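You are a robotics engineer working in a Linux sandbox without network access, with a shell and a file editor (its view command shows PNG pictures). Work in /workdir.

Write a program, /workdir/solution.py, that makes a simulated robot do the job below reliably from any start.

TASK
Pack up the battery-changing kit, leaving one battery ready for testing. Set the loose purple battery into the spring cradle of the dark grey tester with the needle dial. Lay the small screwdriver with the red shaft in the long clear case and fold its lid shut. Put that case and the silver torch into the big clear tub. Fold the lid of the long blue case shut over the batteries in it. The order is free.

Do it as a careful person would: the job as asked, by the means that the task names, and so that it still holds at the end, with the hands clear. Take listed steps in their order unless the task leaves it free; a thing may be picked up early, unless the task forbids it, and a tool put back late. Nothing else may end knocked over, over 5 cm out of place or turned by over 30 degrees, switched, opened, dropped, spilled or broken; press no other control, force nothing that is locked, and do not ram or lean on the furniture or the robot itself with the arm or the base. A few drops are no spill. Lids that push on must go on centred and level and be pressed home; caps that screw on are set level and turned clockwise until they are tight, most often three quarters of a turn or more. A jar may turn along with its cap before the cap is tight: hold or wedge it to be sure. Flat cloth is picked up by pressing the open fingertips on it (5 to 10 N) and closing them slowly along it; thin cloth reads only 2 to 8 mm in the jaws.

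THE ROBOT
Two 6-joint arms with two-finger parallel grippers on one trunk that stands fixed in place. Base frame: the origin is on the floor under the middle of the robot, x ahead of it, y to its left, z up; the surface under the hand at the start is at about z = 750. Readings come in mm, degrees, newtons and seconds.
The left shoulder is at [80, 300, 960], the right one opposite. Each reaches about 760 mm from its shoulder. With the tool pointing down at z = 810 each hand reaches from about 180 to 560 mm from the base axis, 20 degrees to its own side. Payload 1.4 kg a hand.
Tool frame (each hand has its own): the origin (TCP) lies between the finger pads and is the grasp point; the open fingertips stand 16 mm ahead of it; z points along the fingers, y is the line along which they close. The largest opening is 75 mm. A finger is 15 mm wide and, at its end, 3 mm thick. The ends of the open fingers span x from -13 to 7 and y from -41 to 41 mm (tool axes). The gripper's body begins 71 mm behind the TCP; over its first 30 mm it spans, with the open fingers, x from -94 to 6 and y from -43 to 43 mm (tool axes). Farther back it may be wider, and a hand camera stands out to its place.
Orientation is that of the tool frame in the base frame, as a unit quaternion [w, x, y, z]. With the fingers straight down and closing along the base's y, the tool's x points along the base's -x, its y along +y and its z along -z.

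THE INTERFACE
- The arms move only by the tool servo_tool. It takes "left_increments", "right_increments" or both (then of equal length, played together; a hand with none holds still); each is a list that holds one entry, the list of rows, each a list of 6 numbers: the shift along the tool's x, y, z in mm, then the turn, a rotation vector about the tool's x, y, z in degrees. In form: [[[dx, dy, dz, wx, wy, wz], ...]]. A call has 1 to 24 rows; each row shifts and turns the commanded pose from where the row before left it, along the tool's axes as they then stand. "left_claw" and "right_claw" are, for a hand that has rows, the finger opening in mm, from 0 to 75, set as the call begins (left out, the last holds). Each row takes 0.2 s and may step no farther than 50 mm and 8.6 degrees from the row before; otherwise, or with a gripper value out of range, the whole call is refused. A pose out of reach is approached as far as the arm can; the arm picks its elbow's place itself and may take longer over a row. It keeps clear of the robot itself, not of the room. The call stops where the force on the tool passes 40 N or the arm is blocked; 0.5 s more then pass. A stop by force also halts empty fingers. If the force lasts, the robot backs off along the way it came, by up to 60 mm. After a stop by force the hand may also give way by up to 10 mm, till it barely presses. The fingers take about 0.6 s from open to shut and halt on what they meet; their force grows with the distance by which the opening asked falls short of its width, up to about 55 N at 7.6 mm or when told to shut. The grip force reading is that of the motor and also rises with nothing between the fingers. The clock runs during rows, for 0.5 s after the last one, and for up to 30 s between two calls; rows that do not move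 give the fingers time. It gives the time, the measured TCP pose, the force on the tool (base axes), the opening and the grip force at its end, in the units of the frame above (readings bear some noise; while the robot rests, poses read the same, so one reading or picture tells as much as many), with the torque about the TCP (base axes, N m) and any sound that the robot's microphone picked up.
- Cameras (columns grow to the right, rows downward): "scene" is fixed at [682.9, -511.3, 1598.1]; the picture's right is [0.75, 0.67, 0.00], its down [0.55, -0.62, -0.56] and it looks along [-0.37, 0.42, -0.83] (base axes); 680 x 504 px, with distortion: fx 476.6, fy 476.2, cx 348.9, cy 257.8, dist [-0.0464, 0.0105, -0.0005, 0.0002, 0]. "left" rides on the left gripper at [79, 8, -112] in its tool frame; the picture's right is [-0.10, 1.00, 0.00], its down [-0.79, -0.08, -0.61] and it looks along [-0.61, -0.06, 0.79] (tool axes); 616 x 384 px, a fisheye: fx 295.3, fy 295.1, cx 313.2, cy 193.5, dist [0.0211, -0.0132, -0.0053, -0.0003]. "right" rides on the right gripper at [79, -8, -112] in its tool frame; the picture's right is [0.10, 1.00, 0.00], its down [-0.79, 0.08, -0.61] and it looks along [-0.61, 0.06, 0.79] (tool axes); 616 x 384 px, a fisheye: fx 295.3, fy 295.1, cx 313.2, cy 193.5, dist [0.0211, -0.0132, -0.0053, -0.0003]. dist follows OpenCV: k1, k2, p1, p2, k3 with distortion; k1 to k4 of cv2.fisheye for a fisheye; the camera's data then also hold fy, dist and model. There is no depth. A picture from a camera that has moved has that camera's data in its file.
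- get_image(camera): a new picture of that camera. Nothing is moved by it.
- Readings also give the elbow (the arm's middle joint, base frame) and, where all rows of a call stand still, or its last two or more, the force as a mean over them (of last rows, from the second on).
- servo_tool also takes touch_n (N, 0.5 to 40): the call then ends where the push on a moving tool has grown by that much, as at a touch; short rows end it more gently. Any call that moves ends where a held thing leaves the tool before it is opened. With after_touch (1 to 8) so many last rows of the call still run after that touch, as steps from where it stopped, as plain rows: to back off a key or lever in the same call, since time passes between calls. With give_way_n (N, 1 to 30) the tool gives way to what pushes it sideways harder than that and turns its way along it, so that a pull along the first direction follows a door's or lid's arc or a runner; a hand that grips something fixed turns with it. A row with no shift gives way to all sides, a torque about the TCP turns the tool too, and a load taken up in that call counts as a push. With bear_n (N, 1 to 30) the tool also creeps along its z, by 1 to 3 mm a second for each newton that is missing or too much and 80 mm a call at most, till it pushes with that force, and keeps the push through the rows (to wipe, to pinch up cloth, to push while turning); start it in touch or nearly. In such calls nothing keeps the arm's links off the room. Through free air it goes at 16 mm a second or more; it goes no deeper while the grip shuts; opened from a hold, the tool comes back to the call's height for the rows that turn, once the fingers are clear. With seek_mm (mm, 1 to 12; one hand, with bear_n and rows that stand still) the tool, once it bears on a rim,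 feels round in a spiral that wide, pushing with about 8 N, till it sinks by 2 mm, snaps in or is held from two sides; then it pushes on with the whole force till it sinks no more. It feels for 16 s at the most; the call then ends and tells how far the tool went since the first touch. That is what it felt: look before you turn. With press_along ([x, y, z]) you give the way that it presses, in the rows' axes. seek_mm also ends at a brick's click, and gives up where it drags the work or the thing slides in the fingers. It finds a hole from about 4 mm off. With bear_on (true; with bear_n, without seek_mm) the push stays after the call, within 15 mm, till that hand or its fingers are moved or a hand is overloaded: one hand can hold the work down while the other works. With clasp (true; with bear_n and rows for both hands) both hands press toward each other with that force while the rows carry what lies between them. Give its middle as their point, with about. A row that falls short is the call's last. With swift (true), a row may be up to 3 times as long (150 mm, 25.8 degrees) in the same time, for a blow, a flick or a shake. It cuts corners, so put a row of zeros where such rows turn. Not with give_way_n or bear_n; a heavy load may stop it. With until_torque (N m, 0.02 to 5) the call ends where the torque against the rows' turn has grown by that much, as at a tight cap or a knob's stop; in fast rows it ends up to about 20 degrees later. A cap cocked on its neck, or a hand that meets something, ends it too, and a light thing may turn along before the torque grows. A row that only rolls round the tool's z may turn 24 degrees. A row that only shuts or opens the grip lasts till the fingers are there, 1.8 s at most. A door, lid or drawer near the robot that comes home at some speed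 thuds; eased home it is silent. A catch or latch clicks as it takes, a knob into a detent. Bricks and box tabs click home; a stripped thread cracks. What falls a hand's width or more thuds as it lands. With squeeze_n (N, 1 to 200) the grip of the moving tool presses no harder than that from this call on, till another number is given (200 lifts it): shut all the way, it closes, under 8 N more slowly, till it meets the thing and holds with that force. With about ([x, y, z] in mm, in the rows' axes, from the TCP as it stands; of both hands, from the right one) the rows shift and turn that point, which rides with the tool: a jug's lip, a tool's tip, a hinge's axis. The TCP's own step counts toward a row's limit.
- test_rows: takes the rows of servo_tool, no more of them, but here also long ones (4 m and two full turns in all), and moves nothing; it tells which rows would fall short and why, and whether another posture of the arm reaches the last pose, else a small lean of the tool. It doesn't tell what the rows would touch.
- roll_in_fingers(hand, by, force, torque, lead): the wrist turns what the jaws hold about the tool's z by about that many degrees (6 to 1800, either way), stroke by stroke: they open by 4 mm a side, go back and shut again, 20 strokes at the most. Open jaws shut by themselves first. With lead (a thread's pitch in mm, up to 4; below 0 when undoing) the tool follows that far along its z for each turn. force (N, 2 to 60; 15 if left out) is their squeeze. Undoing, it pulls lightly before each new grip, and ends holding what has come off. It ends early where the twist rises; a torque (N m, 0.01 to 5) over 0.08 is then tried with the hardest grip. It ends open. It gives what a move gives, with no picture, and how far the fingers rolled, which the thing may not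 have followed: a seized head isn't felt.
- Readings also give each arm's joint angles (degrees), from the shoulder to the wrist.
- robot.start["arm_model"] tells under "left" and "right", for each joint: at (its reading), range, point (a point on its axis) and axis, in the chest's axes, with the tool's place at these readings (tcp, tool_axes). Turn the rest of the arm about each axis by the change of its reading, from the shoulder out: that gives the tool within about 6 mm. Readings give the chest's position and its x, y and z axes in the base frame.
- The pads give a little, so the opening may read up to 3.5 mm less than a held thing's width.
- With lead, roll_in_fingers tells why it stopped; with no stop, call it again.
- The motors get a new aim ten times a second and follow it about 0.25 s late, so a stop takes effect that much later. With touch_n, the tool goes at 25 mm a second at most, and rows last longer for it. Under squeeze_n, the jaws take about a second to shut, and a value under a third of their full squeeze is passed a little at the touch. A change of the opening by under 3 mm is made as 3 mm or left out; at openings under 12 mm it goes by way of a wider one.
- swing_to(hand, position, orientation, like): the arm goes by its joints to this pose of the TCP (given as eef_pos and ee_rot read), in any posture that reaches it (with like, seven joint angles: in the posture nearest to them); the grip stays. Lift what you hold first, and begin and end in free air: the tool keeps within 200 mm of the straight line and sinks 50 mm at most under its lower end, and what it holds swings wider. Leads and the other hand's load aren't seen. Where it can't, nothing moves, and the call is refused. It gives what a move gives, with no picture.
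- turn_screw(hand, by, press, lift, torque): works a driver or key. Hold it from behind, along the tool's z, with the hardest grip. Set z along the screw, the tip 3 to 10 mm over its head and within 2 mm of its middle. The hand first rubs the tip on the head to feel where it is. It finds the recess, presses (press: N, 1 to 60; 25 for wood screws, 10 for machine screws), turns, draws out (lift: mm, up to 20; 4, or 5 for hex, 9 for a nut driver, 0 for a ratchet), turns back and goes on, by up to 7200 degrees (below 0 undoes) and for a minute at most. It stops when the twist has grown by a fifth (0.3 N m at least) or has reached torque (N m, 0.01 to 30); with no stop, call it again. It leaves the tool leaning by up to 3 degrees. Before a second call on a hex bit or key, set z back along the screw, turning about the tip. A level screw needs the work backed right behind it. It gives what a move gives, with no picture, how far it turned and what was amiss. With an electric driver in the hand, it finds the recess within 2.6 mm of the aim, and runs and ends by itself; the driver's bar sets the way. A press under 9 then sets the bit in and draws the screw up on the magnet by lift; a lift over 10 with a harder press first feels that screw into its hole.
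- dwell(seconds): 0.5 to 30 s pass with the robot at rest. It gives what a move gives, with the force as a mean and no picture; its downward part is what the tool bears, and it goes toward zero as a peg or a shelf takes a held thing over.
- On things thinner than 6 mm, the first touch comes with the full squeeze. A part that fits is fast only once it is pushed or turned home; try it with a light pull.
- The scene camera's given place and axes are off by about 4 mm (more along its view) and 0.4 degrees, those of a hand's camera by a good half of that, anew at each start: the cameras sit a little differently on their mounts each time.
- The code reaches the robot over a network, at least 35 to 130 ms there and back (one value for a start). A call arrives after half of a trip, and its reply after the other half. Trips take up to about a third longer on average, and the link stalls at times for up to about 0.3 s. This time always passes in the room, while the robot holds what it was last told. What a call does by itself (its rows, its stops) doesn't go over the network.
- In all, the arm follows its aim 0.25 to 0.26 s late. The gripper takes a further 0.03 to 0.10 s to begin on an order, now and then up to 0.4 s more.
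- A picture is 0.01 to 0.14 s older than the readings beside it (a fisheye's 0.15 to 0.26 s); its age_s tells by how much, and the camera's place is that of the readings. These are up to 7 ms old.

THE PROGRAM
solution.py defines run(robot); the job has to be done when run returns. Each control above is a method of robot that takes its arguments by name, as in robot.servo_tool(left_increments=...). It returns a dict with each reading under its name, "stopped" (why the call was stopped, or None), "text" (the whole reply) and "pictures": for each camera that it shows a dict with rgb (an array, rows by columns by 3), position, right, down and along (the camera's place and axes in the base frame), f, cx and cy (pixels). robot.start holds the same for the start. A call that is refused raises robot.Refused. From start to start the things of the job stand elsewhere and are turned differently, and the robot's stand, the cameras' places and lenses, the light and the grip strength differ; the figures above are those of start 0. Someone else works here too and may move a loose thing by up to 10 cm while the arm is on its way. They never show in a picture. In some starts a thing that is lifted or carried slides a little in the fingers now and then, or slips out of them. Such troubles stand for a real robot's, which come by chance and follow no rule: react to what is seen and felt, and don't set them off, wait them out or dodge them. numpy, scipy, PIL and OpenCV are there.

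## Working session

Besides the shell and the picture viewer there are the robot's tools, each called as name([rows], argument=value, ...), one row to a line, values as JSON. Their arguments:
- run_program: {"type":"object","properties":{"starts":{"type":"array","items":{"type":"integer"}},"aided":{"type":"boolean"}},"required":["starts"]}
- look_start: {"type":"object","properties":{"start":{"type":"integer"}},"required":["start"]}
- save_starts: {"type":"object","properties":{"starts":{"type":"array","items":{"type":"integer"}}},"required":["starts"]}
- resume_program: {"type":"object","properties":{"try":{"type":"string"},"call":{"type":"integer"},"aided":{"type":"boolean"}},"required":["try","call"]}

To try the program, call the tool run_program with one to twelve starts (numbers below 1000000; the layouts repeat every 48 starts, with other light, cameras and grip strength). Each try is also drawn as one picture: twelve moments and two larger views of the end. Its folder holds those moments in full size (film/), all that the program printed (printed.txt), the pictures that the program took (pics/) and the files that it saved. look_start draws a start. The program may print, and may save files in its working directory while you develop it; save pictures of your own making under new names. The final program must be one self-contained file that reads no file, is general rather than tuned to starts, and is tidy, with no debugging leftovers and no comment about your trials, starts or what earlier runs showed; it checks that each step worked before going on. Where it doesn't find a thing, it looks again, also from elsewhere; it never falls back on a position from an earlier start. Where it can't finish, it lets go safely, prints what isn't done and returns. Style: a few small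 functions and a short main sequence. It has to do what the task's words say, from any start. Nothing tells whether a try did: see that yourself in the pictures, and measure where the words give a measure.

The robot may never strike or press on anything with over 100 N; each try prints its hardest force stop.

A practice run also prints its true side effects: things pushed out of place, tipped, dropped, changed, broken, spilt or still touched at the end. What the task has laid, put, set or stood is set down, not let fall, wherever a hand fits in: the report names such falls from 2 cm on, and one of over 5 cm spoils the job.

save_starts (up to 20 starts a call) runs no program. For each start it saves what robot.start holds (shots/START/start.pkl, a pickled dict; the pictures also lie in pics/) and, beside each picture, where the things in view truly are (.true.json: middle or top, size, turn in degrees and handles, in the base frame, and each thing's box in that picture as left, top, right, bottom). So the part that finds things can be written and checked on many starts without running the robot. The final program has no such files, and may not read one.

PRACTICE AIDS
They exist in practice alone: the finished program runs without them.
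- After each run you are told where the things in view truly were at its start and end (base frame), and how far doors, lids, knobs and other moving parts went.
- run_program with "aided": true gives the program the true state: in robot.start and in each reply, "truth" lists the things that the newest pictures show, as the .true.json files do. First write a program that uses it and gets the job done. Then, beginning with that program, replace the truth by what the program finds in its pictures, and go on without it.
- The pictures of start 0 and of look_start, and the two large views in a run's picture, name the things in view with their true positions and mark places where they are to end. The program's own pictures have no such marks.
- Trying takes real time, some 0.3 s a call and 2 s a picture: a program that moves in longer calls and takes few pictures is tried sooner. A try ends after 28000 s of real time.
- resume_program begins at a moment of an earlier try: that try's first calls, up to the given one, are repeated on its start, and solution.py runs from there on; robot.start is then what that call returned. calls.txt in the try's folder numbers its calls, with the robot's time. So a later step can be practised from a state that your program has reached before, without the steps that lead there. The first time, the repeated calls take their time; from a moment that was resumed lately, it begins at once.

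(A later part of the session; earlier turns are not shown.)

run_program(starts=[191,192,193,194,195,196,197,198,199,200,201,202])

```text
start 191: the program ran to its end; ended at 379 s after 278 calls; force stops 0; side effects: none; picture: runs/060_start191/film.png
truly, at the start (base frame, mm): doubtful battery middle [663.0, 173.0, 757.0], turned 111.0 degrees; tester cradle top [604.0, 61.0, 760.0], turned -90.0 degrees; small screwdriver middle [295.0, 43.0, 757.0], turned 120.0 degrees; clear case top [449.0, 120.0, 754.0], turned -125.0 degrees; clear case lid middle [484.0, 95.0, 804.0], turned to 95.0 degrees (shut 0.0, open 95.0); clear case middle [449.0, 120.0, 759.0], turned -125.0 degrees; clear plastic tub middle [544.0, -162.0, 808.0], turned 91.0 degrees; torch middle [324.0, -303.0, 772.0], turned -123.0 degrees; blue case lid middle [483.0, -426.0, 808.0], turned to 90.0 degrees (shut 0.0, open 95.0); new battery middle [420.0, -360.0, 761.0], turned -88.0 degrees; new battery middle [436.0, -362.0, 761.0], turned -91.0 degrees; new battery middle [453.0, -368.0, 761.0], turned 94.0 degrees; blue case middle [440.0, -426.0, 760.0], turned -90.0 degrees; tester cradle spring middle [604.0, 86.0, 767.0], slid to -0.0 (shut 0.0, open 6.0); notebook middle [630.0, -530.0, 756.0], turned -6.0 degrees; test button middle [628.0, 64.0, 773.0], slid to -0.0 (shut 0.0, open 3.0)
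truly, at the end (base frame, mm): doubtful battery middle [603.0, 51.0, 767.0], turned -89.0 degrees; tester cradle top [603.0, 51.0, 760.0], turned -88.0 degrees; small screwdriver middle [566.0, -166.0, 772.0], turned -89.0 degrees; clear case top [560.0, -164.0, 765.0], turned 90.0 degrees; clear case lid middle [559.0, -163.0, 785.0], turned to -0.0 degrees (shut 0.0, open 95.0); clear case middle [560.0, -163.0, 770.0], turned 90.0 degrees; clear plastic tub middle [544.0, -163.0, 808.0], turned 91.0 degrees; torch middle [492.0, -151.0, 776.0], turned -88.0 degrees; blue case lid middle [439.0, -426.0, 775.0], turned to -0.0 degrees (shut 0.0, open 95.0); blue case middle [440.0, -426.0, 760.0], turned -90.0 degrees; new battery middle [420.0, -360.0, 761.0], turned -88.0 degrees; new battery middle [436.0, -362.0, 761.0], turned -91.0 degrees; new battery middle [453.0, -368.0, 761.0], turned 94.0 degrees; yellow duster middle [523.0, -792.0, 751.0], its own corners [[413.0, -699.0, 751.0], [428.0, -896.0, 752.0], [626.0, -881.0, 752.0], [611.0, -685.0, 752.0]], 100% lying open
truly, parts that move: clear case lid turns from 0 (shut) to 95 (open) degrees: 95 at the start, -0 to 95 on the way, -0 at the end; blue case lid turns from 0 (shut) to 95 (open) degrees: 90 at the start, -0 to 90 on the way, -0 at the end; tester cradle spring slides from 0 (shut) to 6 (open) mm: -0 at the start, -0 to 3.6 on the way, 2.8 at the end; test button slides from 0 (shut) to 3 (open) mm: -0 at the start, -0 to -0 on the way, -0 at the end; reverse button slides from 0 (shut) to 2 (open) mm: -0 at the start, -0 to -0 on the way, -0 at the end; forward button slides from 0 (shut) to 2 (open) mm: -0 at the start, -0 to -0 on the way, -0 at the end; tester needle turns from -50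 (shut) to 50 (open) degrees: -50 at the start, -50 to -50 on the way, -50 at the end; pink case lid turns from 0 (shut) to 95 (open) degrees: -0 at the start, -0 to -0 on the way, -0 at the end

start 192: the program ran to its end; ended at 369 s after 267 calls; force stops 0; side effects: none; picture: runs/060_start192/film.png
truly, at the start (base frame, mm): doubtful battery middle [603.0, 101.0, 757.0], turned -147.0 degrees; tester cradle top [604.0, 23.0, 760.0], turned -90.0 degrees; small screwdriver middle [365.0, -2.0, 757.0], turned -176.0 degrees; clear case top [434.0, 161.0, 754.0], turned -77.0 degrees; clear case lid middle [476.0, 171.0, 804.0], turned to 95.0 degrees (shut 0.0, open 95.0); clear case middle [434.0, 161.0, 759.0], turned -77.0 degrees; clear plastic tub middle [480.0, -194.0, 808.0], turned -90.0 degrees; torch middle [277.0, -273.0, 772.0], turned -105.0 degrees; blue case lid middle [483.0, -464.0, 808.0], turned to 90.0 degrees (shut 0.0, open 95.0); new battery middle [420.0, -398.0, 761.0], turned -88.0 degrees; new battery middle [436.0, -400.0, 761.0], turned -91.0 degrees; new battery middle [453.0, -406.0, 761.0], turned 94.0 degrees; blue case middle [440.0, -464.0, 760.0], turned -90.0 degrees; notebook middle [630.0, -480.0, 756.0], turned -6.0 degrees; tester cradle spring middle [604.0, 48.0, 767.0], slid to -0.0 (shut 0.0, open 6.0); test button middle [628.0, 26.0, 773.0], slid to -0.0 (shut 0.0, open 3.0)
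truly, at the end (base frame, mm): doubtful battery middle [604.0, 11.0, 767.0], turned -87.0 degrees; tester cradle top [603.0, 11.0, 760.0], turned -87.0 degrees; small screwdriver middle [477.0, -190.0, 765.0], turned -180.0 degrees; clear case top [480.0, -183.0, 758.0], turned 0.0 degrees; clear case lid middle [480.0, -183.0, 778.0], turned to -0.0 degrees (shut 0.0, open 95.0); clear case middle [480.0, -183.0, 763.0], turned 0.0 degrees; clear plastic tub middle [480.0, -194.0, 808.0], turned -90.0 degrees; torch middle [475.0, -261.0, 776.0], turned 0.0 degrees; blue case lid middle [439.0, -464.0, 775.0], turned to -0.0 degrees (shut 0.0, open 95.0); blue case middle [440.0, -464.0, 760.0], turned -90.0 degrees; new battery middle [420.0, -398.0, 761.0], turned -88.0 degrees; new battery middle [436.0, -400.0, 761.0], turned -91.0 degrees; new battery middle [453.0, -406.0, 761.0], turned 94.0 degrees; yellow duster middle [523.0, -742.0, 751.0], its own corners [[413.0, -649.0, 751.0], [428.0, -846.0, 752.0], [626.0, -831.0, 752.0], [611.0, -635.0, 752.0]], 100% lying open
truly, parts that move: clear case lid turns from 0 (shut) to 95 (open) degrees: 95 at the start, -0 to 95 on the way, -0 at the end; blue case lid turns from 0 (shut) to 95 (open) degrees: 90 at the start, -0 to 90 on the way, -0 at the end; tester cradle spring slides from 0 (shut) to 6 (open) mm: -0 at the start, -0 to 3.5 on the way, 2.8 at the end; test button slides from 0 (shut) to 3 (open) mm: -0 at the start, -0 to -0 on the way, -0 at the end; reverse button slides from 0 (shut) to 2 (open) mm: -0 at the start, -0 to -0 on the way, -0 at the end; forward button slides from 0 (shut) to 2 (open) mm: -0 at the start, -0 to -0 on the way, -0 at the end; tester needle turns from -50 (shut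) to 50 (open) degrees: -50 at the start, -50 to -50 on the way, -50 at the end; pink case lid turns from 0 (shut) to 95 (open) degrees: -0 at the start, -0 to -0 on the way, -0 at the end

start 193: the program ran to its end; ended at 543 s after 383 calls; force stops 0; side effects: none; picture: runs/060_start193/film.png
truly, at the start (base frame, mm): doubtful battery middle [548.0, 366.0, 757.0], turned 98.0 degrees; tester cradle top [554.0, 212.0, 760.0], turned -90.0 degrees; small screwdriver middle [232.0, 246.0, 757.0], turned 94.0 degrees; clear case top [366.0, 250.0, 754.0], turned 58.0 degrees; clear case lid middle [330.0, 273.0, 804.0], turned to 95.0 degrees (shut 0.0, open 95.0); clear case middle [366.0, 250.0, 759.0], turned 58.0 degrees; clear plastic tub middle [430.0, -5.0, 808.0], turned -90.0 degrees; torch middle [250.0, -3.0, 772.0], turned 90.0 degrees; blue case lid middle [433.0, -275.0, 808.0], turned to 90.0 degrees (shut 0.0, open 95.0); blue case middle [390.0, -275.0, 760.0], turned -90.0 degrees; new battery middle [403.0, -217.0, 761.0], turned 94.0 degrees; new battery middle [386.0, -211.0, 761.0], turned -91.0 degrees; new battery middle [370.0, -209.0, 761.0], turned -88.0 degrees; notebook middle [580.0, -430.0, 756.0], turned -6.0 degrees; remote control middle [562.0, 640.0, 763.0], turned -86.0 degrees; plastic pot plant middle [564.0, 734.0, 823.0], turned -90.0 degrees
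truly, at the end (base frame, mm): doubtful battery middle [563.0, 200.0, 767.0], turned -86.0 degrees; tester cradle top [563.0, 200.0, 760.0], turned -85.0 degrees; small screwdriver middle [429.0, -22.0, 765.0], turned 180.0 degrees; clear case top [430.0, -18.0, 758.0], turned 1.0 degrees; clear case lid middle [430.0, -18.0, 778.0], turned to -0.0 degrees (shut 0.0, open 95.0); clear case middle [430.0, -18.0, 763.0], turned 1.0 degrees; clear plastic tub middle [430.0, -5.0, 808.0], turned -90.0 degrees; torch middle [426.0, 54.0, 770.0], turned -2.0 degrees; blue case lid middle [389.0, -275.0, 775.0], turned to -0.0 degrees (shut 0.0, open 95.0); yellow duster middle [473.0, -692.0, 751.0], its own corners [[363.0, -599.0, 751.0], [378.0, -796.0, 752.0], [576.0, -781.0, 752.0], [561.0, -585.0, 752.0]], 100% lying open; blue case middle [390.0, -275.0, 760.0], turned -90.0 degrees; remote control middle [562.0, 640.0, 763.0], turned -86.0 degrees; plastic pot plant middle [564.0, 734.0, 823.0], turned -90.0 degrees; new battery middle [370.0, -209.0, 761.0], turned -88.0 degrees; reverse button middle [596.0, 634.0, 777.0], slid to -0.0 (shut 0.0, open 2.0); forward button middle [595.0, 651.0, 777.0], slid to -0.0 (shut 0.0, open 2.0)
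truly, parts that move: clear case lid turns from 0 (shut) to 95 (open) degrees: 95 at the start, -0 to 95.1 on the way, -0 at the end; blue case lid turns from 0 (shut) to 95 (open) degrees: 90 at the start, -0 to 90 on the way, -0 at the end; tester cradle spring slides from 0 (shut) to 6 (open) mm: -0 at the start, -0 to 3.5 on the way, 2.8 at the end; test button slides from 0 (shut) to 3 (open) mm: -0 at the start, -0 to -0 on the way, -0 at the end; tester needle turns from -50 (shut) to 50 (open) degrees: -50 at the start, -50 to -50 on the way, -50 at the end; pink case lid turns from 0 (shut) to 95 (open) degrees: -0 at the start, -0 to -0 on the way, -0 at the end; reverse button slides from 0 (shut) to 2 (open) mm: -0 at the start, -0 to -0 on the way, -0 at the end; forward button slides from 0 (shut) to 2 (open) mm: -0 at the start, -0 to -0 on the way, -0 at the end
stow_case: the clear case slipped out of the fingers
stow_torch: the torch slipped out of the fingers
stow_torch: the torch is nowhere to be seen
stow_torch: the torch slipped out of the fingers

start 194: the program ran to its end; ended at 405 s after 283 calls; force stops 0; side effects: none; picture: runs/060_start194/film.png
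truly, at the start (base frame, mm): doubtful battery middle [597.0, 215.0, 757.0], turned -172.0 degrees; tester cradle top [654.0, 106.0, 760.0], turned -90.0 degrees; small screwdriver middle [372.0, 181.0, 757.0], turned 69.0 degrees; clear case top [487.0, 257.0, 754.0], turned -80.0 degrees; clear case lid middle [529.0, 265.0, 804.0], turned to 95.0 degrees (shut 0.0, open 95.0); clear case middle [487.0, 257.0, 759.0], turned -80.0 degrees; clear plastic tub middle [587.0, -113.0, 808.0], turned 88.0 degrees; torch middle [314.0, -159.0, 772.0], turned 84.0 degrees; blue case lid middle [533.0, -381.0, 808.0], turned to 90.0 degrees (shut 0.0, open 95.0); new battery middle [470.0, -315.0, 761.0], turned -88.0 degrees; new battery middle [486.0, -317.0, 761.0], turned -91.0 degrees; new battery middle [503.0, -323.0, 761.0], turned 94.0 degrees; blue case middle [490.0, -381.0, 760.0], turned -90.0 degrees; test button middle [678.0, 109.0, 773.0], slid to -0.0 (shut 0.0, open 3.0); notebook middle [680.0, -480.0, 756.0], turned -6.0 degrees; battery tester middle [690.0, 109.0, 764.0], turned -90.0 degrees
truly, at the end (base frame, mm): doubtful battery middle [656.0, 99.0, 767.0], turned -91.0 degrees; tester cradle top [654.0, 99.0, 760.0], turned -90.0 degrees; small screwdriver middle [579.0, -144.0, 768.0], turned 90.0 degrees; clear case top [603.0, -112.0, 764.0], turned 89.0 degrees; clear case lid middle [602.0, -113.0, 785.0], turned to -0.0 degrees (shut 0.0, open 95.0); clear case middle [603.0, -112.0, 770.0], turned 89.0 degrees; clear plastic tub middle [587.0, -113.0, 808.0], turned 88.0 degrees; torch middle [531.0, -107.0, 776.0], turned -94.0 degrees; blue case lid middle [489.0, -381.0, 775.0], turned to -0.0 degrees (shut 0.0, open 95.0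); blue case middle [490.0, -381.0, 760.0], turned -90.0 degrees; new battery middle [470.0, -315.0, 761.0], turned -88.0 degrees; new battery middle [486.0, -317.0, 761.0], turned -91.0 degrees; yellow duster middle [573.0, -742.0, 751.0], its own corners [[463.0, -649.0, 751.0], [478.0, -846.0, 752.0], [676.0, -831.0, 752.0], [661.0, -635.0, 752.0]], 100% lying open
truly, parts that move: clear case lid turns from 0 (shut) to 95 (open) degrees: 95 at the start, -0 to 95 on the way, -0 at the end; blue case lid turns from 0 (shut) to 95 (open) degrees: 90 at the start, -0 to 90 on the way, -0 at the end; test button slides from 0 (shut) to 3 (open) mm: -0 at the start, -0 to -0 on the way, -0 at the end; reverse button slides from 0 (shut) to 2 (open) mm: -0 at the start, -0 to -0 on the way, -0 at the end; forward button slides from 0 (shut) to 2 (open) mm: -0 at the start, -0 to -0 on the way, -0 at the end; tester cradle spring slides from 0 (shut) to 6 (open) mm: -0 at the start, -0 to 3.6 on the way, 2.8 at the end; tester needle turns from -50 (shut) to 50 (open) degrees: -50 at the start, -50 to -50 on the way, -50 at the end; pink case lid turns from 0 (shut) to 95 (open) degrees: -0 at the start, -0 to -0 on the way, -0 at the end
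stow_case: the clear case is not where it was

start 195: the program ran to its end; ended at 392 s after 296 calls; force stops 0; side effects: none; picture: runs/060_start195/film.png
truly, at the start (base frame, mm): doubtful battery middle [478.0, 113.0, 757.0], turned 160.0 degrees; tester cradle top [604.0, 80.0, 760.0], turned -90.0 degrees; small screwdriver middle [264.0, 170.0, 757.0], turned 74.0 degrees; clear case top [389.0, 206.0, 754.0], turned -84.0 degrees; clear case lid middle [432.0, 211.0, 804.0], turned to 95.0 degrees (shut 0.0, open 95.0); clear case middle [389.0, 206.0, 759.0], turned -84.0 degrees; clear plastic tub middle [507.0, -127.0, 808.0], turned 88.0 degrees; torch middle [292.0, -289.0, 772.0], turned -96.0 degrees; blue case lid middle [483.0, -407.0, 808.0], turned to 90.0 degrees (shut 0.0, open 95.0); new battery middle [420.0, -341.0, 761.0], turned -88.0 degrees; new battery middle [436.0, -343.0, 761.0], turned -91.0 degrees; new battery middle [453.0, -349.0, 761.0], turned 94.0 degrees; blue case middle [440.0, -407.0, 760.0], turned -90.0 degrees; test button middle [628.0, 83.0, 773.0], slid to -0.0 (shut 0.0, open 3.0); remote control middle [612.0, 540.0, 763.0], turned -86.0 degrees; battery tester middle [640.0, 83.0, 764.0], turned -90.0 degrees
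truly, at the end (base frame, mm): doubtful battery middle [607.0, 72.0, 767.0], turned -88.0 degrees; tester cradle top [607.0, 72.0, 760.0], turned -87.0 degrees; small screwdriver middle [474.0, -135.0, 765.0], turned 178.0 degrees; clear case top [508.0, -113.0, 759.0], turned 178.0 degrees; clear case lid middle [508.0, -113.0, 780.0], turned to -0.0 degrees (shut 0.0, open 95.0); clear case middle [508.0, -113.0, 765.0], turned 178.0 degrees; clear plastic tub middle [507.0, -127.0, 808.0], turned 88.0 degrees; torch middle [498.0, -189.0, 776.0], turned -2.0 degrees; blue case lid middle [439.0, -407.0, 775.0], turned to -0.0 degrees (shut 0.0, open 95.0); blue case middle [440.0, -407.0, 760.0], turned -90.0 degrees; new battery middle [420.0, -341.0, 761.0], turned -88.0 degrees; new battery middle [436.0, -343.0, 761.0], turned -91.0 degrees; new battery middle [453.0, -349.0, 761.0], turned 94.0 degrees; yellow duster middle [523.0, -792.0, 751.0], its own corners [[413.0, -699.0, 751.0], [428.0, -896.0, 752.0], [626.0, -881.0, 752.0], [611.0, -685.0, 752.0]], 100% lying open
truly, parts that move: clear case lid turns from 0 (shut) to 95 (open) degrees: 95 at the start, -0 to 95 on the way, -0 at the end; blue case lid turns from 0 (shut) to 95 (open) degrees: 90 at the start, -0 to 90 on the way, -0 at the end; test button slides from 0 (shut) to 3 (open) mm: -0 at the start, -0 to -0 on the way, -0 at the end; forward button slides from 0 (shut) to 2 (open) mm: -0 at the start, -0 to -0 on the way, -0 at the end; reverse button slides from 0 (shut) to 2 (open) mm: -0 at the start, -0 to -0 on the way, -0 at the end; tester cradle spring slides from 0 (shut) to 6 (open) mm: -0 at the start, -0 to 3.5 on the way, 2.8 at the end; tester needle turns from -50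 (shut) to 50 (open) degrees: -50 at the start, -50 to -50 on the way, -50 at the end; pink case lid turns from 0 (shut) to 95 (open) degrees: -0 at the start, -0 to -0 on the way, -0 at the end
stow_torch: the torch slipped out of the fingers

start 196: the program ran to its end; ended at 422 s after 303 calls; force stops 0; side effects: none; picture: runs/060_start196/film.png
truly, at the start (base frame, mm): doubtful battery middle [709.0, 162.0, 757.0], turned 178.0 degrees; tester cradle top [654.0, -13.0, 760.0], turned -90.0 degrees; small screwdriver middle [401.0, -96.0, 757.0], turned 129.0 degrees; clear case top [431.0, 119.0, 754.0], turned -68.0 degrees; clear case lid middle [471.0, 135.0, 804.0], turned to 95.0 degrees (shut 0.0, open 95.0); clear case middle [431.0, 119.0, 759.0], turned -68.0 degrees; clear plastic tub middle [642.0, -234.0, 808.0], turned 0.0 degrees; torch middle [410.0, -276.0, 772.0], turned 98.0 degrees; blue case lid middle [533.0, -500.0, 808.0], turned to 90.0 degrees (shut 0.0, open 95.0); new battery middle [470.0, -434.0, 761.0], turned -88.0 degrees; new battery middle [486.0, -436.0, 761.0], turned -91.0 degrees; new battery middle [503.0, -442.0, 761.0], turned 94.0 degrees; blue case middle [490.0, -500.0, 760.0], turned -90.0 degrees; remote control middle [662.0, 540.0, 763.0], turned -86.0 degrees; notebook middle [680.0, -530.0, 756.0], turned -6.0 degrees; plush bee middle [767.0, 417.0, 778.0]
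truly, at the end (base frame, mm): doubtful battery middle [659.0, -17.0, 767.0], turned -91.0 degrees; tester cradle top [659.0, -17.0, 760.0], turned -89.0 degrees; small screwdriver middle [632.0, -232.0, 765.0], turned 90.0 degrees; clear case top [654.0, -234.0, 758.0], turned 91.0 degrees; clear case lid middle [654.0, -234.0, 778.0], turned to -0.0 degrees (shut 0.0, open 95.0); clear case middle [654.0, -234.0, 763.0], turned 91.0 degrees; clear plastic tub middle [642.0, -234.0, 808.0], turned 0.0 degrees; torch middle [590.0, -236.0, 776.0], turned 87.0 degrees; blue case lid middle [489.0, -500.0, 775.0], turned to -0.0 degrees (shut 0.0, open 95.0); blue case middle [490.0, -500.0, 760.0], turned -90.0 degrees; new battery middle [470.0, -434.0, 761.0], turned -88.0 degrees; new battery middle [486.0, -436.0, 761.0], turned -91.0 degrees; new battery middle [503.0, -442.0, 761.0], turned 94.0 degrees
truly, parts that move: clear case lid turns from 0 (shut) to 95 (open) degrees: 95 at the start, -0 to 95 on the way, -0 at the end; blue case lid turns from 0 (shut) to 95 (open) degrees: 90 at the start, -0 to 90 on the way, -0 at the end; forward button slides from 0 (shut) to 2 (open) mm: -0 at the start, -0 to -0 on the way, -0 at the end; test button slides from 0 (shut) to 3 (open) mm: -0 at the start, -0 to -0 on the way, -0 at the end; reverse button slides from 0 (shut) to 2 (open) mm: -0 at the start, -0 to -0 on the way, -0 at the end; tester cradle spring slides from 0 (shut) to 6 (open) mm: -0 at the start, -0 to 3.6 on the way, 2.8 at the end; pink case lid turns from 0 (shut) to 95 (open) degrees: -0 at the start, -0 to -0 on the way, -0 at the end; tester needle turns from -50 (shut) to 50 (open) degrees: -50 at the start, -50 to -50 on the way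, -50 at the end
load_battery: the battery is not to be seen where it was laid

start 197: the program ran to its end; ended at 668 s after 433 calls; force stops 0; side effects: torch on the floor; picture: runs/060_start197/film.png
truly, at the start (base frame, mm): doubtful battery middle [556.0, 414.0, 757.0], turned 77.0 degrees; tester cradle top [654.0, 301.0, 760.0], turned -90.0 degrees; small screwdriver middle [340.0, 357.0, 757.0], turned 75.0 degrees; clear case top [492.0, 329.0, 754.0], turned -175.0 degrees; clear case lid middle [496.0, 286.0, 804.0], turned to 95.0 degrees (shut 0.0, open 95.0); clear case middle [492.0, 329.0, 759.0], turned -175.0 degrees; clear plastic tub middle [612.0, 75.0, 808.0], turned 86.0 degrees; torch middle [329.0, 44.0, 772.0], turned 72.0 degrees; blue case lid middle [533.0, -186.0, 808.0], turned to 90.0 degrees (shut 0.0, open 95.0); blue case middle [490.0, -186.0, 760.0], turned -90.0 degrees; new battery middle [470.0, -120.0, 761.0], turned -88.0 degrees; new battery middle [486.0, -122.0, 761.0], turned -91.0 degrees; new battery middle [503.0, -128.0, 761.0], turned 94.0 degrees; notebook middle [680.0, -430.0, 756.0], turned -6.0 degrees
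truly, at the end (base frame, mm): doubtful battery middle [663.0, 296.0, 767.0], turned -90.0 degrees; tester cradle top [662.0, 296.0, 760.0], turned -90.0 degrees; small screwdriver middle [616.0, 71.0, 771.0], turned 86.0 degrees; clear case top [641.0, 72.0, 775.0], turned -94.0 degrees; clear case lid middle [631.0, 73.0, 793.0], turned to -0.0 degrees (shut 0.0, open 95.0); clear case middle [639.0, 72.0, 780.0], turned -94.0 degrees; clear plastic tub middle [614.0, 74.0, 808.0], turned 86.0 degrees; torch middle [352.0, 276.0, 17.0], turned 53.0 degrees; blue case lid middle [489.0, -186.0, 775.0], turned to -0.0 degrees (shut 0.0, open 95.0); yellow duster middle [573.0, -692.0, 751.0], its own corners [[463.0, -599.0, 751.0], [478.0, -796.0, 752.0], [676.0, -781.0, 752.0], [661.0, -585.0, 752.0]], 100% lying open
truly, parts that move: clear case lid turns from 0 (shut) to 95 (open) degrees: 95 at the start, -0 to 95 on the way, -0 at the end; blue case lid turns from 0 (shut) to 95 (open) degrees: 90 at the start, -0 to 90 on the way, -0 at the end; tester cradle spring slides from 0 (shut) to 6 (open) mm: -0 at the start, -0 to 3.5 on the way, 2.8 at the end; test button slides from 0 (shut) to 3 (open) mm: -0 at the start, -0 to -0 on the way, -0 at the end; reverse button slides from 0 (shut) to 2 (open) mm: -0 at the start, -0 to -0 on the way, -0 at the end; forward button slides from 0 (shut) to 2 (open) mm: -0 at the start, -0 to -0 on the way, -0 at the end; tester needle turns from -50 (shut) to 50 (open) degrees: -50 at the start, -50 to -50 on the way, -50 at the end; pink case lid turns from 0 (shut) to 95 (open) degrees: -0 at the start, -0 to -0 on the way, -0 at the end
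stow_torch: the torch slipped out of the fingers
stow_torch: the torch is nowhere to be seen
stow_torch: the torch is nowhere to be seen
stow_torch: the torch is nowhere to be seen
stow_torch: the torch is nowhere to be seen
stow_torch: the torch is nowhere to be seen
stow_torch: the torch is nowhere to be seen
stow_torch: the torch is nowhere to be seen
Not done: put the torch into the tub

start 198: the program ran to its end; ended at 364 s after 258 calls; force stops 0; side effects: none; picture: runs/060_start198/film.png
truly, at the start (base frame, mm): doubtful battery middle [592.0, 212.0, 757.0], turned 136.0 degrees; tester cradle top [604.0, 50.0, 760.0], turned -90.0 degrees; small screwdriver middle [266.0, 118.0, 757.0], turned -106.0 degrees; clear case top [380.0, 154.0, 754.0], turned -90.0 degrees; clear case lid middle [423.0, 154.0, 804.0], turned to 95.0 degrees (shut 0.0, open 95.0); clear case middle [380.0, 154.0, 759.0], turned -90.0 degrees; clear plastic tub middle [535.0, -150.0, 808.0], turned -1.0 degrees; torch middle [290.0, -203.0, 772.0], turned -83.0 degrees; blue case lid middle [483.0, -437.0, 808.0], turned to 90.0 degrees (shut 0.0, open 95.0); new battery middle [420.0, -371.0, 761.0], turned -88.0 degrees; new battery middle [436.0, -373.0, 761.0], turned -91.0 degrees; new battery middle [453.0, -379.0, 761.0], turned 94.0 degrees; blue case middle [440.0, -437.0, 760.0], turned -90.0 degrees; notebook middle [630.0, -480.0, 756.0], turned -6.0 degrees; tester cradle spring middle [604.0, 75.0, 767.0], slid to -0.0 (shut 0.0, open 6.0); test button middle [628.0, 53.0, 773.0], slid to -0.0 (shut 0.0, open 3.0)
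truly, at the end (base frame, mm): doubtful battery middle [604.0, 47.0, 767.0], turned -89.0 degrees; tester cradle top [605.0, 47.0, 760.0], turned -89.0 degrees; small screwdriver middle [530.0, -149.0, 765.0], turned 89.0 degrees; clear case top [523.0, -150.0, 758.0], turned 88.0 degrees; clear case lid middle [523.0, -150.0, 778.0], turned to -0.0 degrees (shut 0.0, open 95.0); clear case middle [523.0, -150.0, 763.0], turned 88.0 degrees; clear plastic tub middle [535.0, -150.0, 808.0], turned -1.0 degrees; torch middle [599.0, -148.0, 776.0], turned -91.0 degrees; blue case lid middle [439.0, -437.0, 775.0], turned to -0.0 degrees (shut 0.0, open 95.0); blue case middle [440.0, -437.0, 760.0], turned -90.0 degrees; new battery middle [420.0, -371.0, 761.0], turned -88.0 degrees; new battery middle [436.0, -373.0, 761.0], turned -91.0 degrees; new battery middle [453.0, -379.0, 761.0], turned 94.0 degrees; yellow duster middle [523.0, -742.0, 751.0], its own corners [[413.0, -649.0, 751.0], [428.0, -846.0, 752.0], [626.0, -831.0, 752.0], [611.0, -635.0, 752.0]], 100% lying open
truly, parts that move: clear case lid turns from 0 (shut) to 95 (open) degrees: 95 at the start, -0 to 95 on the way, -0 at the end; blue case lid turns from 0 (shut) to 95 (open) degrees: 90 at the start, -0 to 90 on the way, -0 at the end; tester cradle spring slides from 0 (shut) to 6 (open) mm: -0 at the start, -0 to 3.5 on the way, 2.8 at the end; test button slides from 0 (shut) to 3 (open) mm: -0 at the start, -0 to -0 on the way, -0 at the end; reverse button slides from 0 (shut) to 2 (open) mm: -0 at the start, -0 to -0 on the way, -0 at the end; forward button slides from 0 (shut) to 2 (open) mm: -0 at the start, -0 to -0 on the way, -0 at the end; tester needle turns from -50 (shut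) to 50 (open) degrees: -50 at the start, -50 to -50 on the way, -50 at the end; pink case lid turns from 0 (shut) to 95 (open) degrees: -0 at the start, -0 to -0 on the way, -0 at the end

start 199: the program ran to its end; ended at 332 s after 250 calls; force stops 0; side effects: none; picture: runs/060_start199/film.png
truly, at the start (base frame, mm): doubtful battery middle [629.0, 302.0, 757.0], turned 158.0 degrees; tester cradle top [604.0, 184.0, 760.0], turned -90.0 degrees; small screwdriver middle [294.0, 148.0, 757.0], turned 82.0 degrees; clear case top [456.0, 273.0, 754.0], turned 178.0 degrees; clear case lid middle [455.0, 230.0, 804.0], turned to 95.0 degrees (shut 0.0, open 95.0); clear case middle [456.0, 273.0, 759.0], turned 178.0 degrees; clear plastic tub middle [514.0, -20.0, 808.0], turned -177.0 degrees; torch middle [280.0, -140.0, 772.0], turned 113.0 degrees; blue case lid middle [483.0, -303.0, 808.0], turned to 90.0 degrees (shut 0.0, open 95.0); blue case middle [440.0, -303.0, 760.0], turned -90.0 degrees; new battery middle [420.0, -237.0, 761.0], turned -88.0 degrees; new battery middle [436.0, -239.0, 761.0], turned -91.0 degrees; new battery middle [453.0, -245.0, 761.0], turned 94.0 degrees; test button middle [628.0, 187.0, 773.0], slid to -0.0 (shut 0.0, open 3.0); battery tester middle [640.0, 187.0, 764.0], turned -90.0 degrees; notebook middle [630.0, -530.0, 756.0], turned -6.0 degrees
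truly, at the end (base frame, mm): doubtful battery middle [606.0, 181.0, 767.0], turned -89.0 degrees; tester cradle top [606.0, 181.0, 760.0], turned -89.0 degrees; small screwdriver middle [503.0, 5.0, 765.0], turned 92.0 degrees; clear case top [526.0, -20.0, 758.0], turned 93.0 degrees; clear case lid middle [526.0, -20.0, 778.0], turned to -0.0 degrees (shut 0.0, open 95.0); clear case middle [526.0, -20.0, 763.0], turned 93.0 degrees; clear plastic tub middle [514.0, -20.0, 808.0], turned -177.0 degrees; torch middle [445.0, -24.0, 776.0], turned 93.0 degrees; blue case lid middle [439.0, -303.0, 775.0], turned to -0.0 degrees (shut 0.0, open 95.0); blue case middle [440.0, -303.0, 760.0], turned -90.0 degrees; yellow duster middle [523.0, -792.0, 751.0], its own corners [[413.0, -699.0, 751.0], [428.0, -896.0, 752.0], [626.0, -881.0, 752.0], [611.0, -685.0, 752.0]], 100% lying open; new battery middle [420.0, -237.0, 761.0], turned -88.0 degrees
truly, parts that move: clear case lid turns from 0 (shut) to 95 (open) degrees: 95 at the start, -0 to 95.1 on the way, -0 at the end; blue case lid turns from 0 (shut) to 95 (open) degrees: 90 at the start, -0 to 90 on the way, -0 at the end; test button slides from 0 (shut) to 3 (open) mm: -0 at the start, -0 to -0 on the way, -0 at the end; tester cradle spring slides from 0 (shut) to 6 (open) mm: -0 at the start, -0 to 3.6 on the way, 2.8 at the end; reverse button slides from 0 (shut) to 2 (open) mm: -0 at the start, -0 to -0 on the way, -0 at the end; forward button slides from 0 (shut) to 2 (open) mm: -0 at the start, -0 to -0 on the way, -0 at the end; tester needle turns from -50 (shut) to 50 (open) degrees: -50 at the start, -50 to -50 on the way, -50 at the end; pink case lid turns from 0 (shut) to 95 (open)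 degrees: -0 at the start, -0 to -0 on the way, -0 at the end

start 200: the program ran to its end; ended at 332 s after 238 calls; force stops 0; side effects: none; picture: runs/060_start200/film.png
truly, at the start (base frame, mm): doubtful battery middle [607.0, 369.0, 757.0], turned -88.0 degrees; tester cradle top [554.0, 148.0, 760.0], turned -90.0 degrees; small screwdriver middle [354.0, 98.0, 757.0], turned 175.0 degrees; clear case top [395.0, 238.0, 754.0], turned 95.0 degrees; clear case lid middle [352.0, 235.0, 804.0], turned to 95.0 degrees (shut 0.0, open 95.0); clear case middle [395.0, 238.0, 759.0], turned 95.0 degrees; clear plastic tub middle [430.0, -69.0, 808.0], turned -90.0 degrees; torch middle [228.0, -56.0, 772.0], turned 73.0 degrees; blue case lid middle [433.0, -339.0, 808.0], turned to 90.0 degrees (shut 0.0, open 95.0); new battery middle [403.0, -281.0, 761.0], turned 94.0 degrees; new battery middle [386.0, -275.0, 761.0], turned -91.0 degrees; new battery middle [370.0, -273.0, 761.0], turned -88.0 degrees; blue case middle [390.0, -339.0, 760.0], turned -90.0 degrees; notebook middle [580.0, -480.0, 756.0], turned -6.0 degrees; remote control middle [562.0, 590.0, 763.0], turned -86.0 degrees; plastic pot plant middle [564.0, 684.0, 823.0], turned -90.0 degrees
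truly, at the end (base frame, mm): doubtful battery middle [553.0, 141.0, 767.0], turned -89.0 degrees; tester cradle top [552.0, 141.0, 760.0], turned -89.0 degrees; small screwdriver middle [431.0, -62.0, 765.0], turned 0.0 degrees; clear case top [430.0, -83.0, 759.0], turned 0.0 degrees; clear case lid middle [430.0, -83.0, 780.0], turned to -0.0 degrees (shut 0.0, open 95.0); clear case middle [430.0, -83.0, 765.0], turned 0.0 degrees; clear plastic tub middle [430.0, -69.0, 808.0], turned -90.0 degrees; torch middle [428.0, -4.0, 776.0], turned 0.0 degrees; blue case lid middle [389.0, -339.0, 775.0], turned to -0.0 degrees (shut 0.0, open 95.0); yellow duster middle [473.0, -742.0, 751.0], its own corners [[363.0, -649.0, 751.0], [378.0, -846.0, 752.0], [576.0, -831.0, 752.0], [561.0, -635.0, 752.0]], 100% lying open; blue case middle [390.0, -339.0, 760.0], turned -90.0 degrees; new battery middle [370.0, -273.0, 761.0], turned -88.0 degrees; new battery middle [386.0, -275.0, 761.0], turned -91.0 degrees; new battery middle [403.0, -281.0, 761.0], turned 94.0 degrees; notebook middle [580.0, -480.0, 756.0], turned -6.0 degrees
truly, parts that move: clear case lid turns from 0 (shut) to 95 (open) degrees: 95 at the start, -0 to 95 on the way, -0 at the end; blue case lid turns from 0 (shut) to 95 (open) degrees: 90 at the start, -0 to 90 on the way, -0 at the end; test button slides from 0 (shut) to 3 (open) mm: -0 at the start, -0 to -0 on the way, -0 at the end; tester cradle spring slides from 0 (shut) to 6 (open) mm: -0 at the start, -0 to 3.5 on the way, 2.8 at the end; reverse button slides from 0 (shut) to 2 (open) mm: -0 at the start, -0 to -0 on the way, -0 at the end; forward button slides from 0 (shut) to 2 (open) mm: -0 at the start, -0 to -0 on the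 way, -0 at the end; tester needle turns from -50 (shut) to 50 (open) degrees: -50 at the start, -50 to -50 on the way, -50 at the end; pink case lid turns from 0 (shut) to 95 (open) degrees: -0 at the start, -0 to -0 on the way, -0 at the end

start 201: the program ran to its end; ended at 287 s after 221 calls; force stops 0; side effects: none; picture: runs/060_start201/film.png
truly, at the start (base frame, mm): doubtful battery middle [515.0, 384.0, 757.0], turned 61.0 degrees; tester cradle top [554.0, 292.0, 760.0], turned -90.0 degrees; small screwdriver middle [240.0, 350.0, 757.0], turned 68.0 degrees; clear case top [368.0, 351.0, 754.0], turned 79.0 degrees; clear case lid middle [326.0, 360.0, 804.0], turned to 95.0 degrees (shut 0.0, open 95.0); clear case middle [368.0, 351.0, 759.0], turned 79.0 degrees; clear plastic tub middle [516.0, 71.0, 808.0], turned 176.0 degrees; torch middle [212.0, 110.0, 772.0], turned -89.0 degrees; blue case lid middle [433.0, -195.0, 808.0], turned to 90.0 degrees (shut 0.0, open 95.0); blue case middle [390.0, -195.0, 760.0], turned -90.0 degrees; new battery middle [403.0, -137.0, 761.0], turned 94.0 degrees; new battery middle [386.0, -131.0, 761.0], turned -91.0 degrees; new battery middle [370.0, -129.0, 761.0], turned -88.0 degrees; notebook middle [580.0, -430.0, 756.0], turned -6.0 degrees; remote control middle [562.0, 640.0, 763.0], turned -86.0 degrees; plastic pot plant middle [564.0, 734.0, 823.0], turned -90.0 degrees
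truly, at the end (base frame, mm): doubtful battery middle [557.0, 288.0, 767.0], turned -89.0 degrees; tester cradle top [556.0, 288.0, 760.0], turned -89.0 degrees; small screwdriver middle [532.0, 71.0, 765.0], turned 87.0 degrees; clear case top [527.0, 70.0, 758.0], turned 87.0 degrees; clear case lid middle [527.0, 70.0, 778.0], turned to -0.0 degrees (shut 0.0, open 95.0); clear case middle [527.0, 70.0, 763.0], turned 87.0 degrees; clear plastic tub middle [516.0, 71.0, 808.0], turned 176.0 degrees; torch middle [459.0, 74.0, 776.0], turned 85.0 degrees; blue case lid middle [389.0, -195.0, 775.0], turned to -0.0 degrees (shut 0.0, open 95.0); yellow duster middle [473.0, -692.0, 751.0], its own corners [[363.0, -599.0, 751.0], [378.0, -796.0, 752.0], [576.0, -781.0, 752.0], [561.0, -585.0, 752.0]], 100% lying open; remote control middle [562.0, 640.0, 763.0], turned -86.0 degrees
truly, parts that move: clear case lid turns from 0 (shut) to 95 (open) degrees: 95 at the start, -0 to 95.1 on the way, -0 at the end; blue case lid turns from 0 (shut) to 95 (open) degrees: 90 at the start, -0 to 90 on the way, -0 at the end; tester cradle spring slides from 0 (shut) to 6 (open) mm: -0 at the start, -0 to 3.5 on the way, 2.8 at the end; test button slides from 0 (shut) to 3 (open) mm: -0 at the start, -0 to -0 on the way, -0 at the end; tester needle turns from -50 (shut) to 50 (open) degrees: -50 at the start, -50 to -50 on the way, -50 at the end; pink case lid turns from 0 (shut) to 95 (open) degrees: -0 at the start, -0 to -0 on the way, -0 at the end

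start 202: the program ran to its end; ended at 377 s after 272 calls; force stops 0; side effects: none; picture: runs/060_start202/film.png
truly, at the start (base frame, mm): doubtful battery middle [621.0, 303.0, 757.0], turned -149.0 degrees; tester cradle top [654.0, 96.0, 760.0], turned -90.0 degrees; small screwdriver middle [429.0, 110.0, 757.0], turned -83.0 degrees; clear case top [433.0, 238.0, 754.0], turned -177.0 degrees; clear case lid middle [435.0, 195.0, 804.0], turned to 95.0 degrees (shut 0.0, open 95.0); clear case middle [433.0, 238.0, 759.0], turned -177.0 degrees; clear plastic tub middle [530.0, -121.0, 808.0], turned -90.0 degrees; torch middle [330.0, -148.0, 772.0], turned -109.0 degrees; blue case lid middle [533.0, -391.0, 808.0], turned to 90.0 degrees (shut 0.0, open 95.0); new battery middle [470.0, -325.0, 761.0], turned -88.0 degrees; new battery middle [486.0, -327.0, 761.0], turned -91.0 degrees; new battery middle [503.0, -333.0, 761.0], turned 94.0 degrees; blue case middle [490.0, -391.0, 760.0], turned -90.0 degrees; notebook middle [680.0, -480.0, 756.0], turned -6.0 degrees; test button middle [678.0, 99.0, 773.0], slid to -0.0 (shut 0.0, open 3.0); battery tester middle [690.0, 99.0, 764.0], turned -90.0 degrees
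truly, at the end (base frame, mm): doubtful battery middle [662.0, 84.0, 767.0], turned -89.0 degrees; tester cradle top [661.0, 85.0, 760.0], turned -88.0 degrees; small screwdriver middle [520.0, -120.0, 769.0], turned -90.0 degrees; clear case top [545.0, -121.0, 764.0], turned 90.0 degrees; clear case lid middle [544.0, -121.0, 785.0], turned to -0.0 degrees (shut 0.0, open 95.0); clear case middle [544.0, -121.0, 770.0], turned 90.0 degrees; clear plastic tub middle [530.0, -121.0, 808.0], turned -90.0 degrees; torch middle [474.0, -121.0, 775.0], turned -91.0 degrees; blue case lid middle [489.0, -391.0, 775.0], turned to -0.0 degrees (shut 0.0, open 95.0); blue case middle [490.0, -391.0, 760.0], turned -90.0 degrees; new battery middle [470.0, -325.0, 761.0], turned -88.0 degrees; new battery middle [486.0, -327.0, 761.0], turned -91.0 degrees
truly, parts that move: clear case lid turns from 0 (shut) to 95 (open) degrees: 95 at the start, -0 to 95 on the way, -0 at the end; blue case lid turns from 0 (shut) to 95 (open) degrees: 90 at the start, -0 to 90 on the way, -0 at the end; test button slides from 0 (shut) to 3 (open) mm: -0 at the start, -0 to -0 on the way, -0 at the end; reverse button slides from 0 (shut) to 2 (open) mm: -0 at the start, -0 to -0 on the way, -0 at the end; forward button slides from 0 (shut) to 2 (open) mm: -0 at the start, -0 to -0 on the way, -0 at the end; tester cradle spring slides from 0 (shut) to 6 (open) mm: -0 at the start, -0 to 3.6 on the way, 3.1 at the end; tester needle turns from -50 (shut) to 50 (open) degrees: -50 at the start, -50 to -50 on the way, -50 at the end; pink case lid turns from 0 (shut) to 95 (open) degrees: -0 at the start, -0 to -0 on the way, -0 at the end
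```

View /workdir/runs/060_start197/film.png

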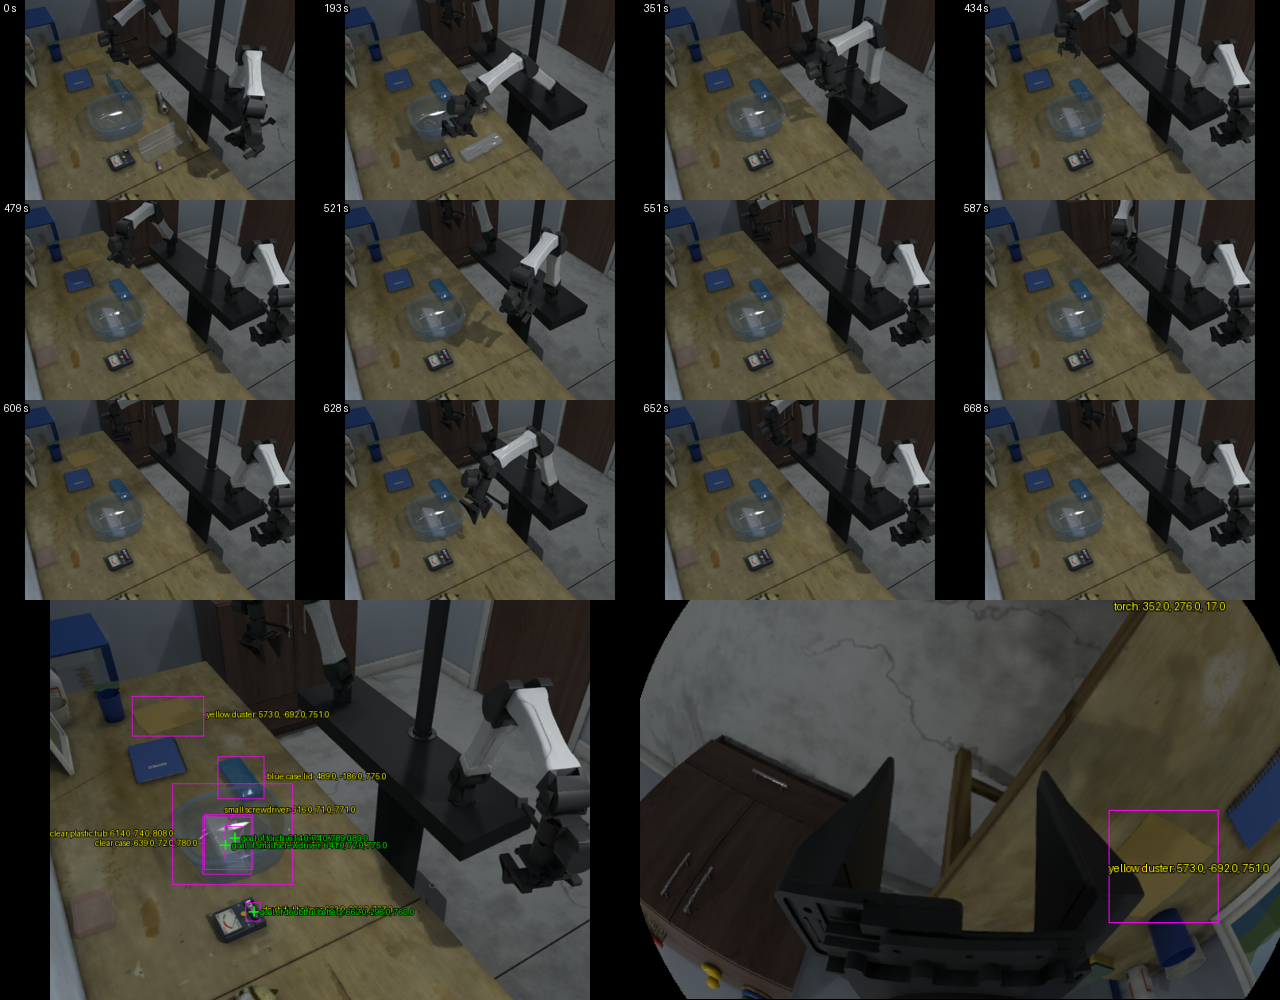

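```bash
cd /workdir && cat ctx.sh; head -3 runs/060_start197/calls.txt | cut -c1-300; cat runs/060_start197/printed.txt | head; ls runs/060_start197; cat src/g_arm.py
```

```text
# context round the troubles of a run: ctx.sh run before after [max]
grep -n -B${2:-6} -A${3:-3} -m${4:-9} '^!!' runs/$1/log.txt | sed -E -e 's/tester cr/T/g; s/\.0\b//g; s/ +/ /g; s/\[ /[/g; s/ lag \[[^]]*\]//; s/ own \[[^]]*\]//; s/ [0-9.]+s$//; s/\. / /g; s/\.\]/]/g; s/ z \[[^]]*\] F/ F/; s/^[0-9]+[-:]//' | grep -v "^ scene" | cut -c1-${W:-230}
1 0.1 s get_image
2 1.5 s servo_tool
3 3.7 s servo_tool
stow_torch: the torch slipped out of the fingers
stow_torch: the torch is nowhere to be seen
stow_torch: the torch is nowhere to be seen
stow_torch: the torch is nowhere to be seen
stow_torch: the torch is nowhere to be seen
stow_torch: the torch is nowhere to be seen
stow_torch: the torch is nowhere to be seen
stow_torch: the torch is nowhere to be seen
Not done: put the torch into the tub
calls.txt
film
film.png
pics
printed.txt
solution.py
# ---------------------------------------------------------------- moving an arm

class Arm:
    """Moves one hand to true poses, making up for the friction in its soft joints."""
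    FRICTION = np.array([0.36, 0.65, 0.3, 0.22, 0.38, 0.3])     # degrees that a joint trails its aim

    def __init__(self, robot, side):
        self.robot, self.side, self.chain = robot, side, Chain(robot.start, side)
        self.motors = self.chain.home
        self.note(robot.start)
        self.aim = self.motors = self.reading
        self.adrift = False
        self.way_out = [shift(40 * Z) @ self.pose]
        self.take(None)

    def take(self, thing, hold=None):
        self.held, self.hold = thing, hold
        self.load, self.weight = (thing.as_load(hold), thing.grasp.weight * Z) if thing else (NOTHING, 0 * Z)

    def inward(self, pose):
        """The level direction from a pose to the arm's foot."""
        return unit((self.chain.points[0] - pose[:3, 3]) * [1, 1, 0])

    def note(self, reply):
        w, *xyz = reply[f"{self.side}_ee_rot"]
        pose = frame(Rotation.from_quat([*xyz, w]).as_matrix().T, reply[f"{self.side}_eef_pos"])
        self.read(pose, np.array(reply[f"{self.side}_joint angles"])[self.chain.used])
        self.gap, self.reply = reply[f"{self.side}_finger_gap"], reply

    def read(self, pose, seed):
        """Takes in a reading of the tool's pose; the joints follow their readings only beyond their play."""
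        self.reading = self.chain.inverse(pose, seed)[0]
        self.motors = np.clip(self.motors, self.reading - self.chain.PLAY, self.reading + self.chain.PLAY)

    @property
    def links(self):
        return self.motors + self.chain.sag(self.motors)

    @property
    def pose(self):
        return self.chain.true_pose(self.links, self.chain.errors)

    def body(self):
        """The arm, its hand and its load as balls in the base frame."""
        joints = self.chain.forward(self.motors)[1]
        links = np.linspace(joints[:-1], joints[1:], 10).reshape(-1, 3)
        return np.vstack([balls(links, 55), placed(self.pose, np.vstack([hand_shape(int(self.gap)), self.load]))])

    def rows(self, start, end):
        step = inv(self.chain.forward(start)[0]) @ self.chain.forward(end)[0]
        if norm(step[:3, 3]) < 49 and norm(angles(step)) < 8.5:
            return [np.r_[step[:3, 3], angles(step)].tolist()]
        return self.rows(start, (start + end) / 2) + self.rows((start + end) / 2, end)

    def send(self, aims, claw=None, **options):
        rows = [row for start, end in zip([self.aim, *aims], aims) for row in self.rows(start, end)]
        if claw is not None:
            options[f"{self.side}_claw"] = float(claw)
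        for aim in aims:
            self.motors = np.clip(self.motors, aim - self.FRICTION - 0.2, aim + self.FRICTION + 0.2)
        for first in range(0, len(rows), 24):
            self.note(self.robot.servo_tool(**{f"{self.side}_increments": [rows[first:first + 24]]}, **options))
            hitch = self.reply["stopped"] or ("out of reach" in self.reply["text"] and "a pose is out of reach")
            if hitch:
                break
        self.aim, self.adrift = (self.reading, True) if hitch else (aims[-1], self.adrift)
        self.check_load()
        if hitch and "left the tool" in hitch:
            self.send(aims[np.argmin(norm(np.subtract(aims, self.reading), axis=1)):])
        elif hitch:
            raise Trouble(f"the {self.side} arm stopped: {hitch}")

    def check_load(self):
        if self.held and self.gap < self.held.grasp.width - 7:
            thing = self.held
            thing.lay(self.pose @ self.hold, TABLE)
            thing.known = False
            self.take(None)
            raise Trouble(f"the {thing.name} slipped out of the fingers")

    def resting_aim(self):
        """The aim that just bears the load where the arm stands."""
        return self.motors + self.chain.strain(self.motors, self.weight)

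    def drive(self, targets, rest=0, forces=None, **options):
        """Takes the motors through the targets, aiming ahead of them by their friction and by the force to bear with at each."""
        lag, aims = np.clip(self.aim - self.resting_aim(), -self.FRICTION - 0.6, self.FRICTION + 0.6), []
        for start, end, force in zip([self.motors, *targets], targets, forces or itertools.repeat(0 * Z)):
            lag = np.clip(lag + 4 * (end - start), np.minimum(lag, -self.FRICTION), np.maximum(lag, self.FRICTION))
            aims.append(end + lag + self.chain.strain(end, force + self.weight))
        self.send(aims + aims[-1:] * rest, **options)

    def follow(self, poses, **options):
        targets = [self.motors]
        for pose in poses:
            targets.append(self.chain.motors_for(pose, targets[-1])[0])
        self.drive(targets[1:], **options)

    def slide(self, goal, pace=20, **options):
        """Goes straight to a pose; pace is the length of a row."""
        self.follow(between(self.pose, goal, pace), **options)
        if norm(difference(goal, self.pose)[:3]) > 12:
            raise Trouble(f"something is in the way of the {self.side} hand")

    def settle(self, goal, tolerance=1.5, tries=4):
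        """Corrects what is left of the way to a pose, and gives how far off the hand has stayed."""
        for _ in range(tries):
            miss = difference(goal, self.pose)
            if norm(miss[:3]) < tolerance and norm(miss[3:]) < 1.5:
                break
            self.follow([goal])
        return norm(difference(goal, self.pose)[:3])

    def press(self, pose, force):
        """Goes to a pose and bears there with a force; gives how far above the pose the hand has stayed."""
        motors = self.chain.motors_for(pose, self.motors)[0]
        strain = self.chain.strain(motors, force)
        end = motors + strain + np.clip(strain, -self.FRICTION, self.FRICTION)
        self.send([self.aim + share * (end - self.aim) for share in (0.35, 0.7, 1, 1, 1)])
        return self.pose[2, 3] - pose[2, 3]

    def relax(self):
        """Stops pushing on whatever the hand touches."""
        if abs(self.aim - self.resting_aim()).max() > 0.25:
            self.send([self.resting_aim()] * 2)

    def swing(self, end, **options):
        """Goes through free air to the motors' angles, lifting the shoulder on the way if the hand would dip."""
        self.withdraw()
        if self.adrift:
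            self.anchor()
        shape = np.vstack([hand_shape(75), self.load])

        def path(shares, lift):
            return self.motors + np.outer(shares, end - self.motors) - np.outer(np.sin(np.pi * shares), [0, lift, 0, 0, 0, 0])

        for lift in range(0, 30, 3):
            poses = [self.chain.true_pose(q + self.chain.sag(q), self.chain.errors) for q in path(np.linspace(0, 1, 11), lift)]
            heights = [lowest(pose, shape) for pose in poses]
            if min(heights) > min(FREE_AIR, heights[0], heights[-1]) - 5:
                break
        steps = np.array([difference(*pair) for pair in zip(poses, poses[1:])])
        count = int(10 * max(norm(steps[:, :3], axis=1).max() / 42, norm(steps[:, 3:], axis=1).max() / 8)) + 1
        paces = np.cumsum([0.4] + [1] * count + [0.4])
        self.drive(path(paces / paces[-1], lift), rest=2, **options)
        if abs(end - self.motors).max() > 6:
            raise Trouble(f"the {self.side} arm fell short of a pose")

    def anchor(self):
        """Gives the arm a known aim again: the sum of its rows drifts, and a stop takes the aim away."""
        self.aim, self.adrift = self.resting_aim(), False
        pose = self.chain.forward(self.aim)[0]
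        *xyz, w = Rotation.from_matrix(pose[:3, :3]).as_quat().tolist()
        self.note(self.robot.swing_to(hand=self.side, position=pose[:3, 3].tolist(), orientation=[w, *xyz],
                                      like=self.reply[f"{self.side}_joint angles"]))

    def withdraw(self, **options):
        """Goes back up to free air the way it came down."""
        if self.way_out:
            stations = [self.pose] + self.way_out
            self.way_out = stations[-1:]
            legs = zip(stations, stations[1:], (12, 25, 25))
            self.follow([pose for leg in legs for pose in between(*leg)], **options)
            self.way_out = []

    def set_jaws(self, opening, **options):
        self.relax()
        self.send([self.aim], claw=opening, **options)
```

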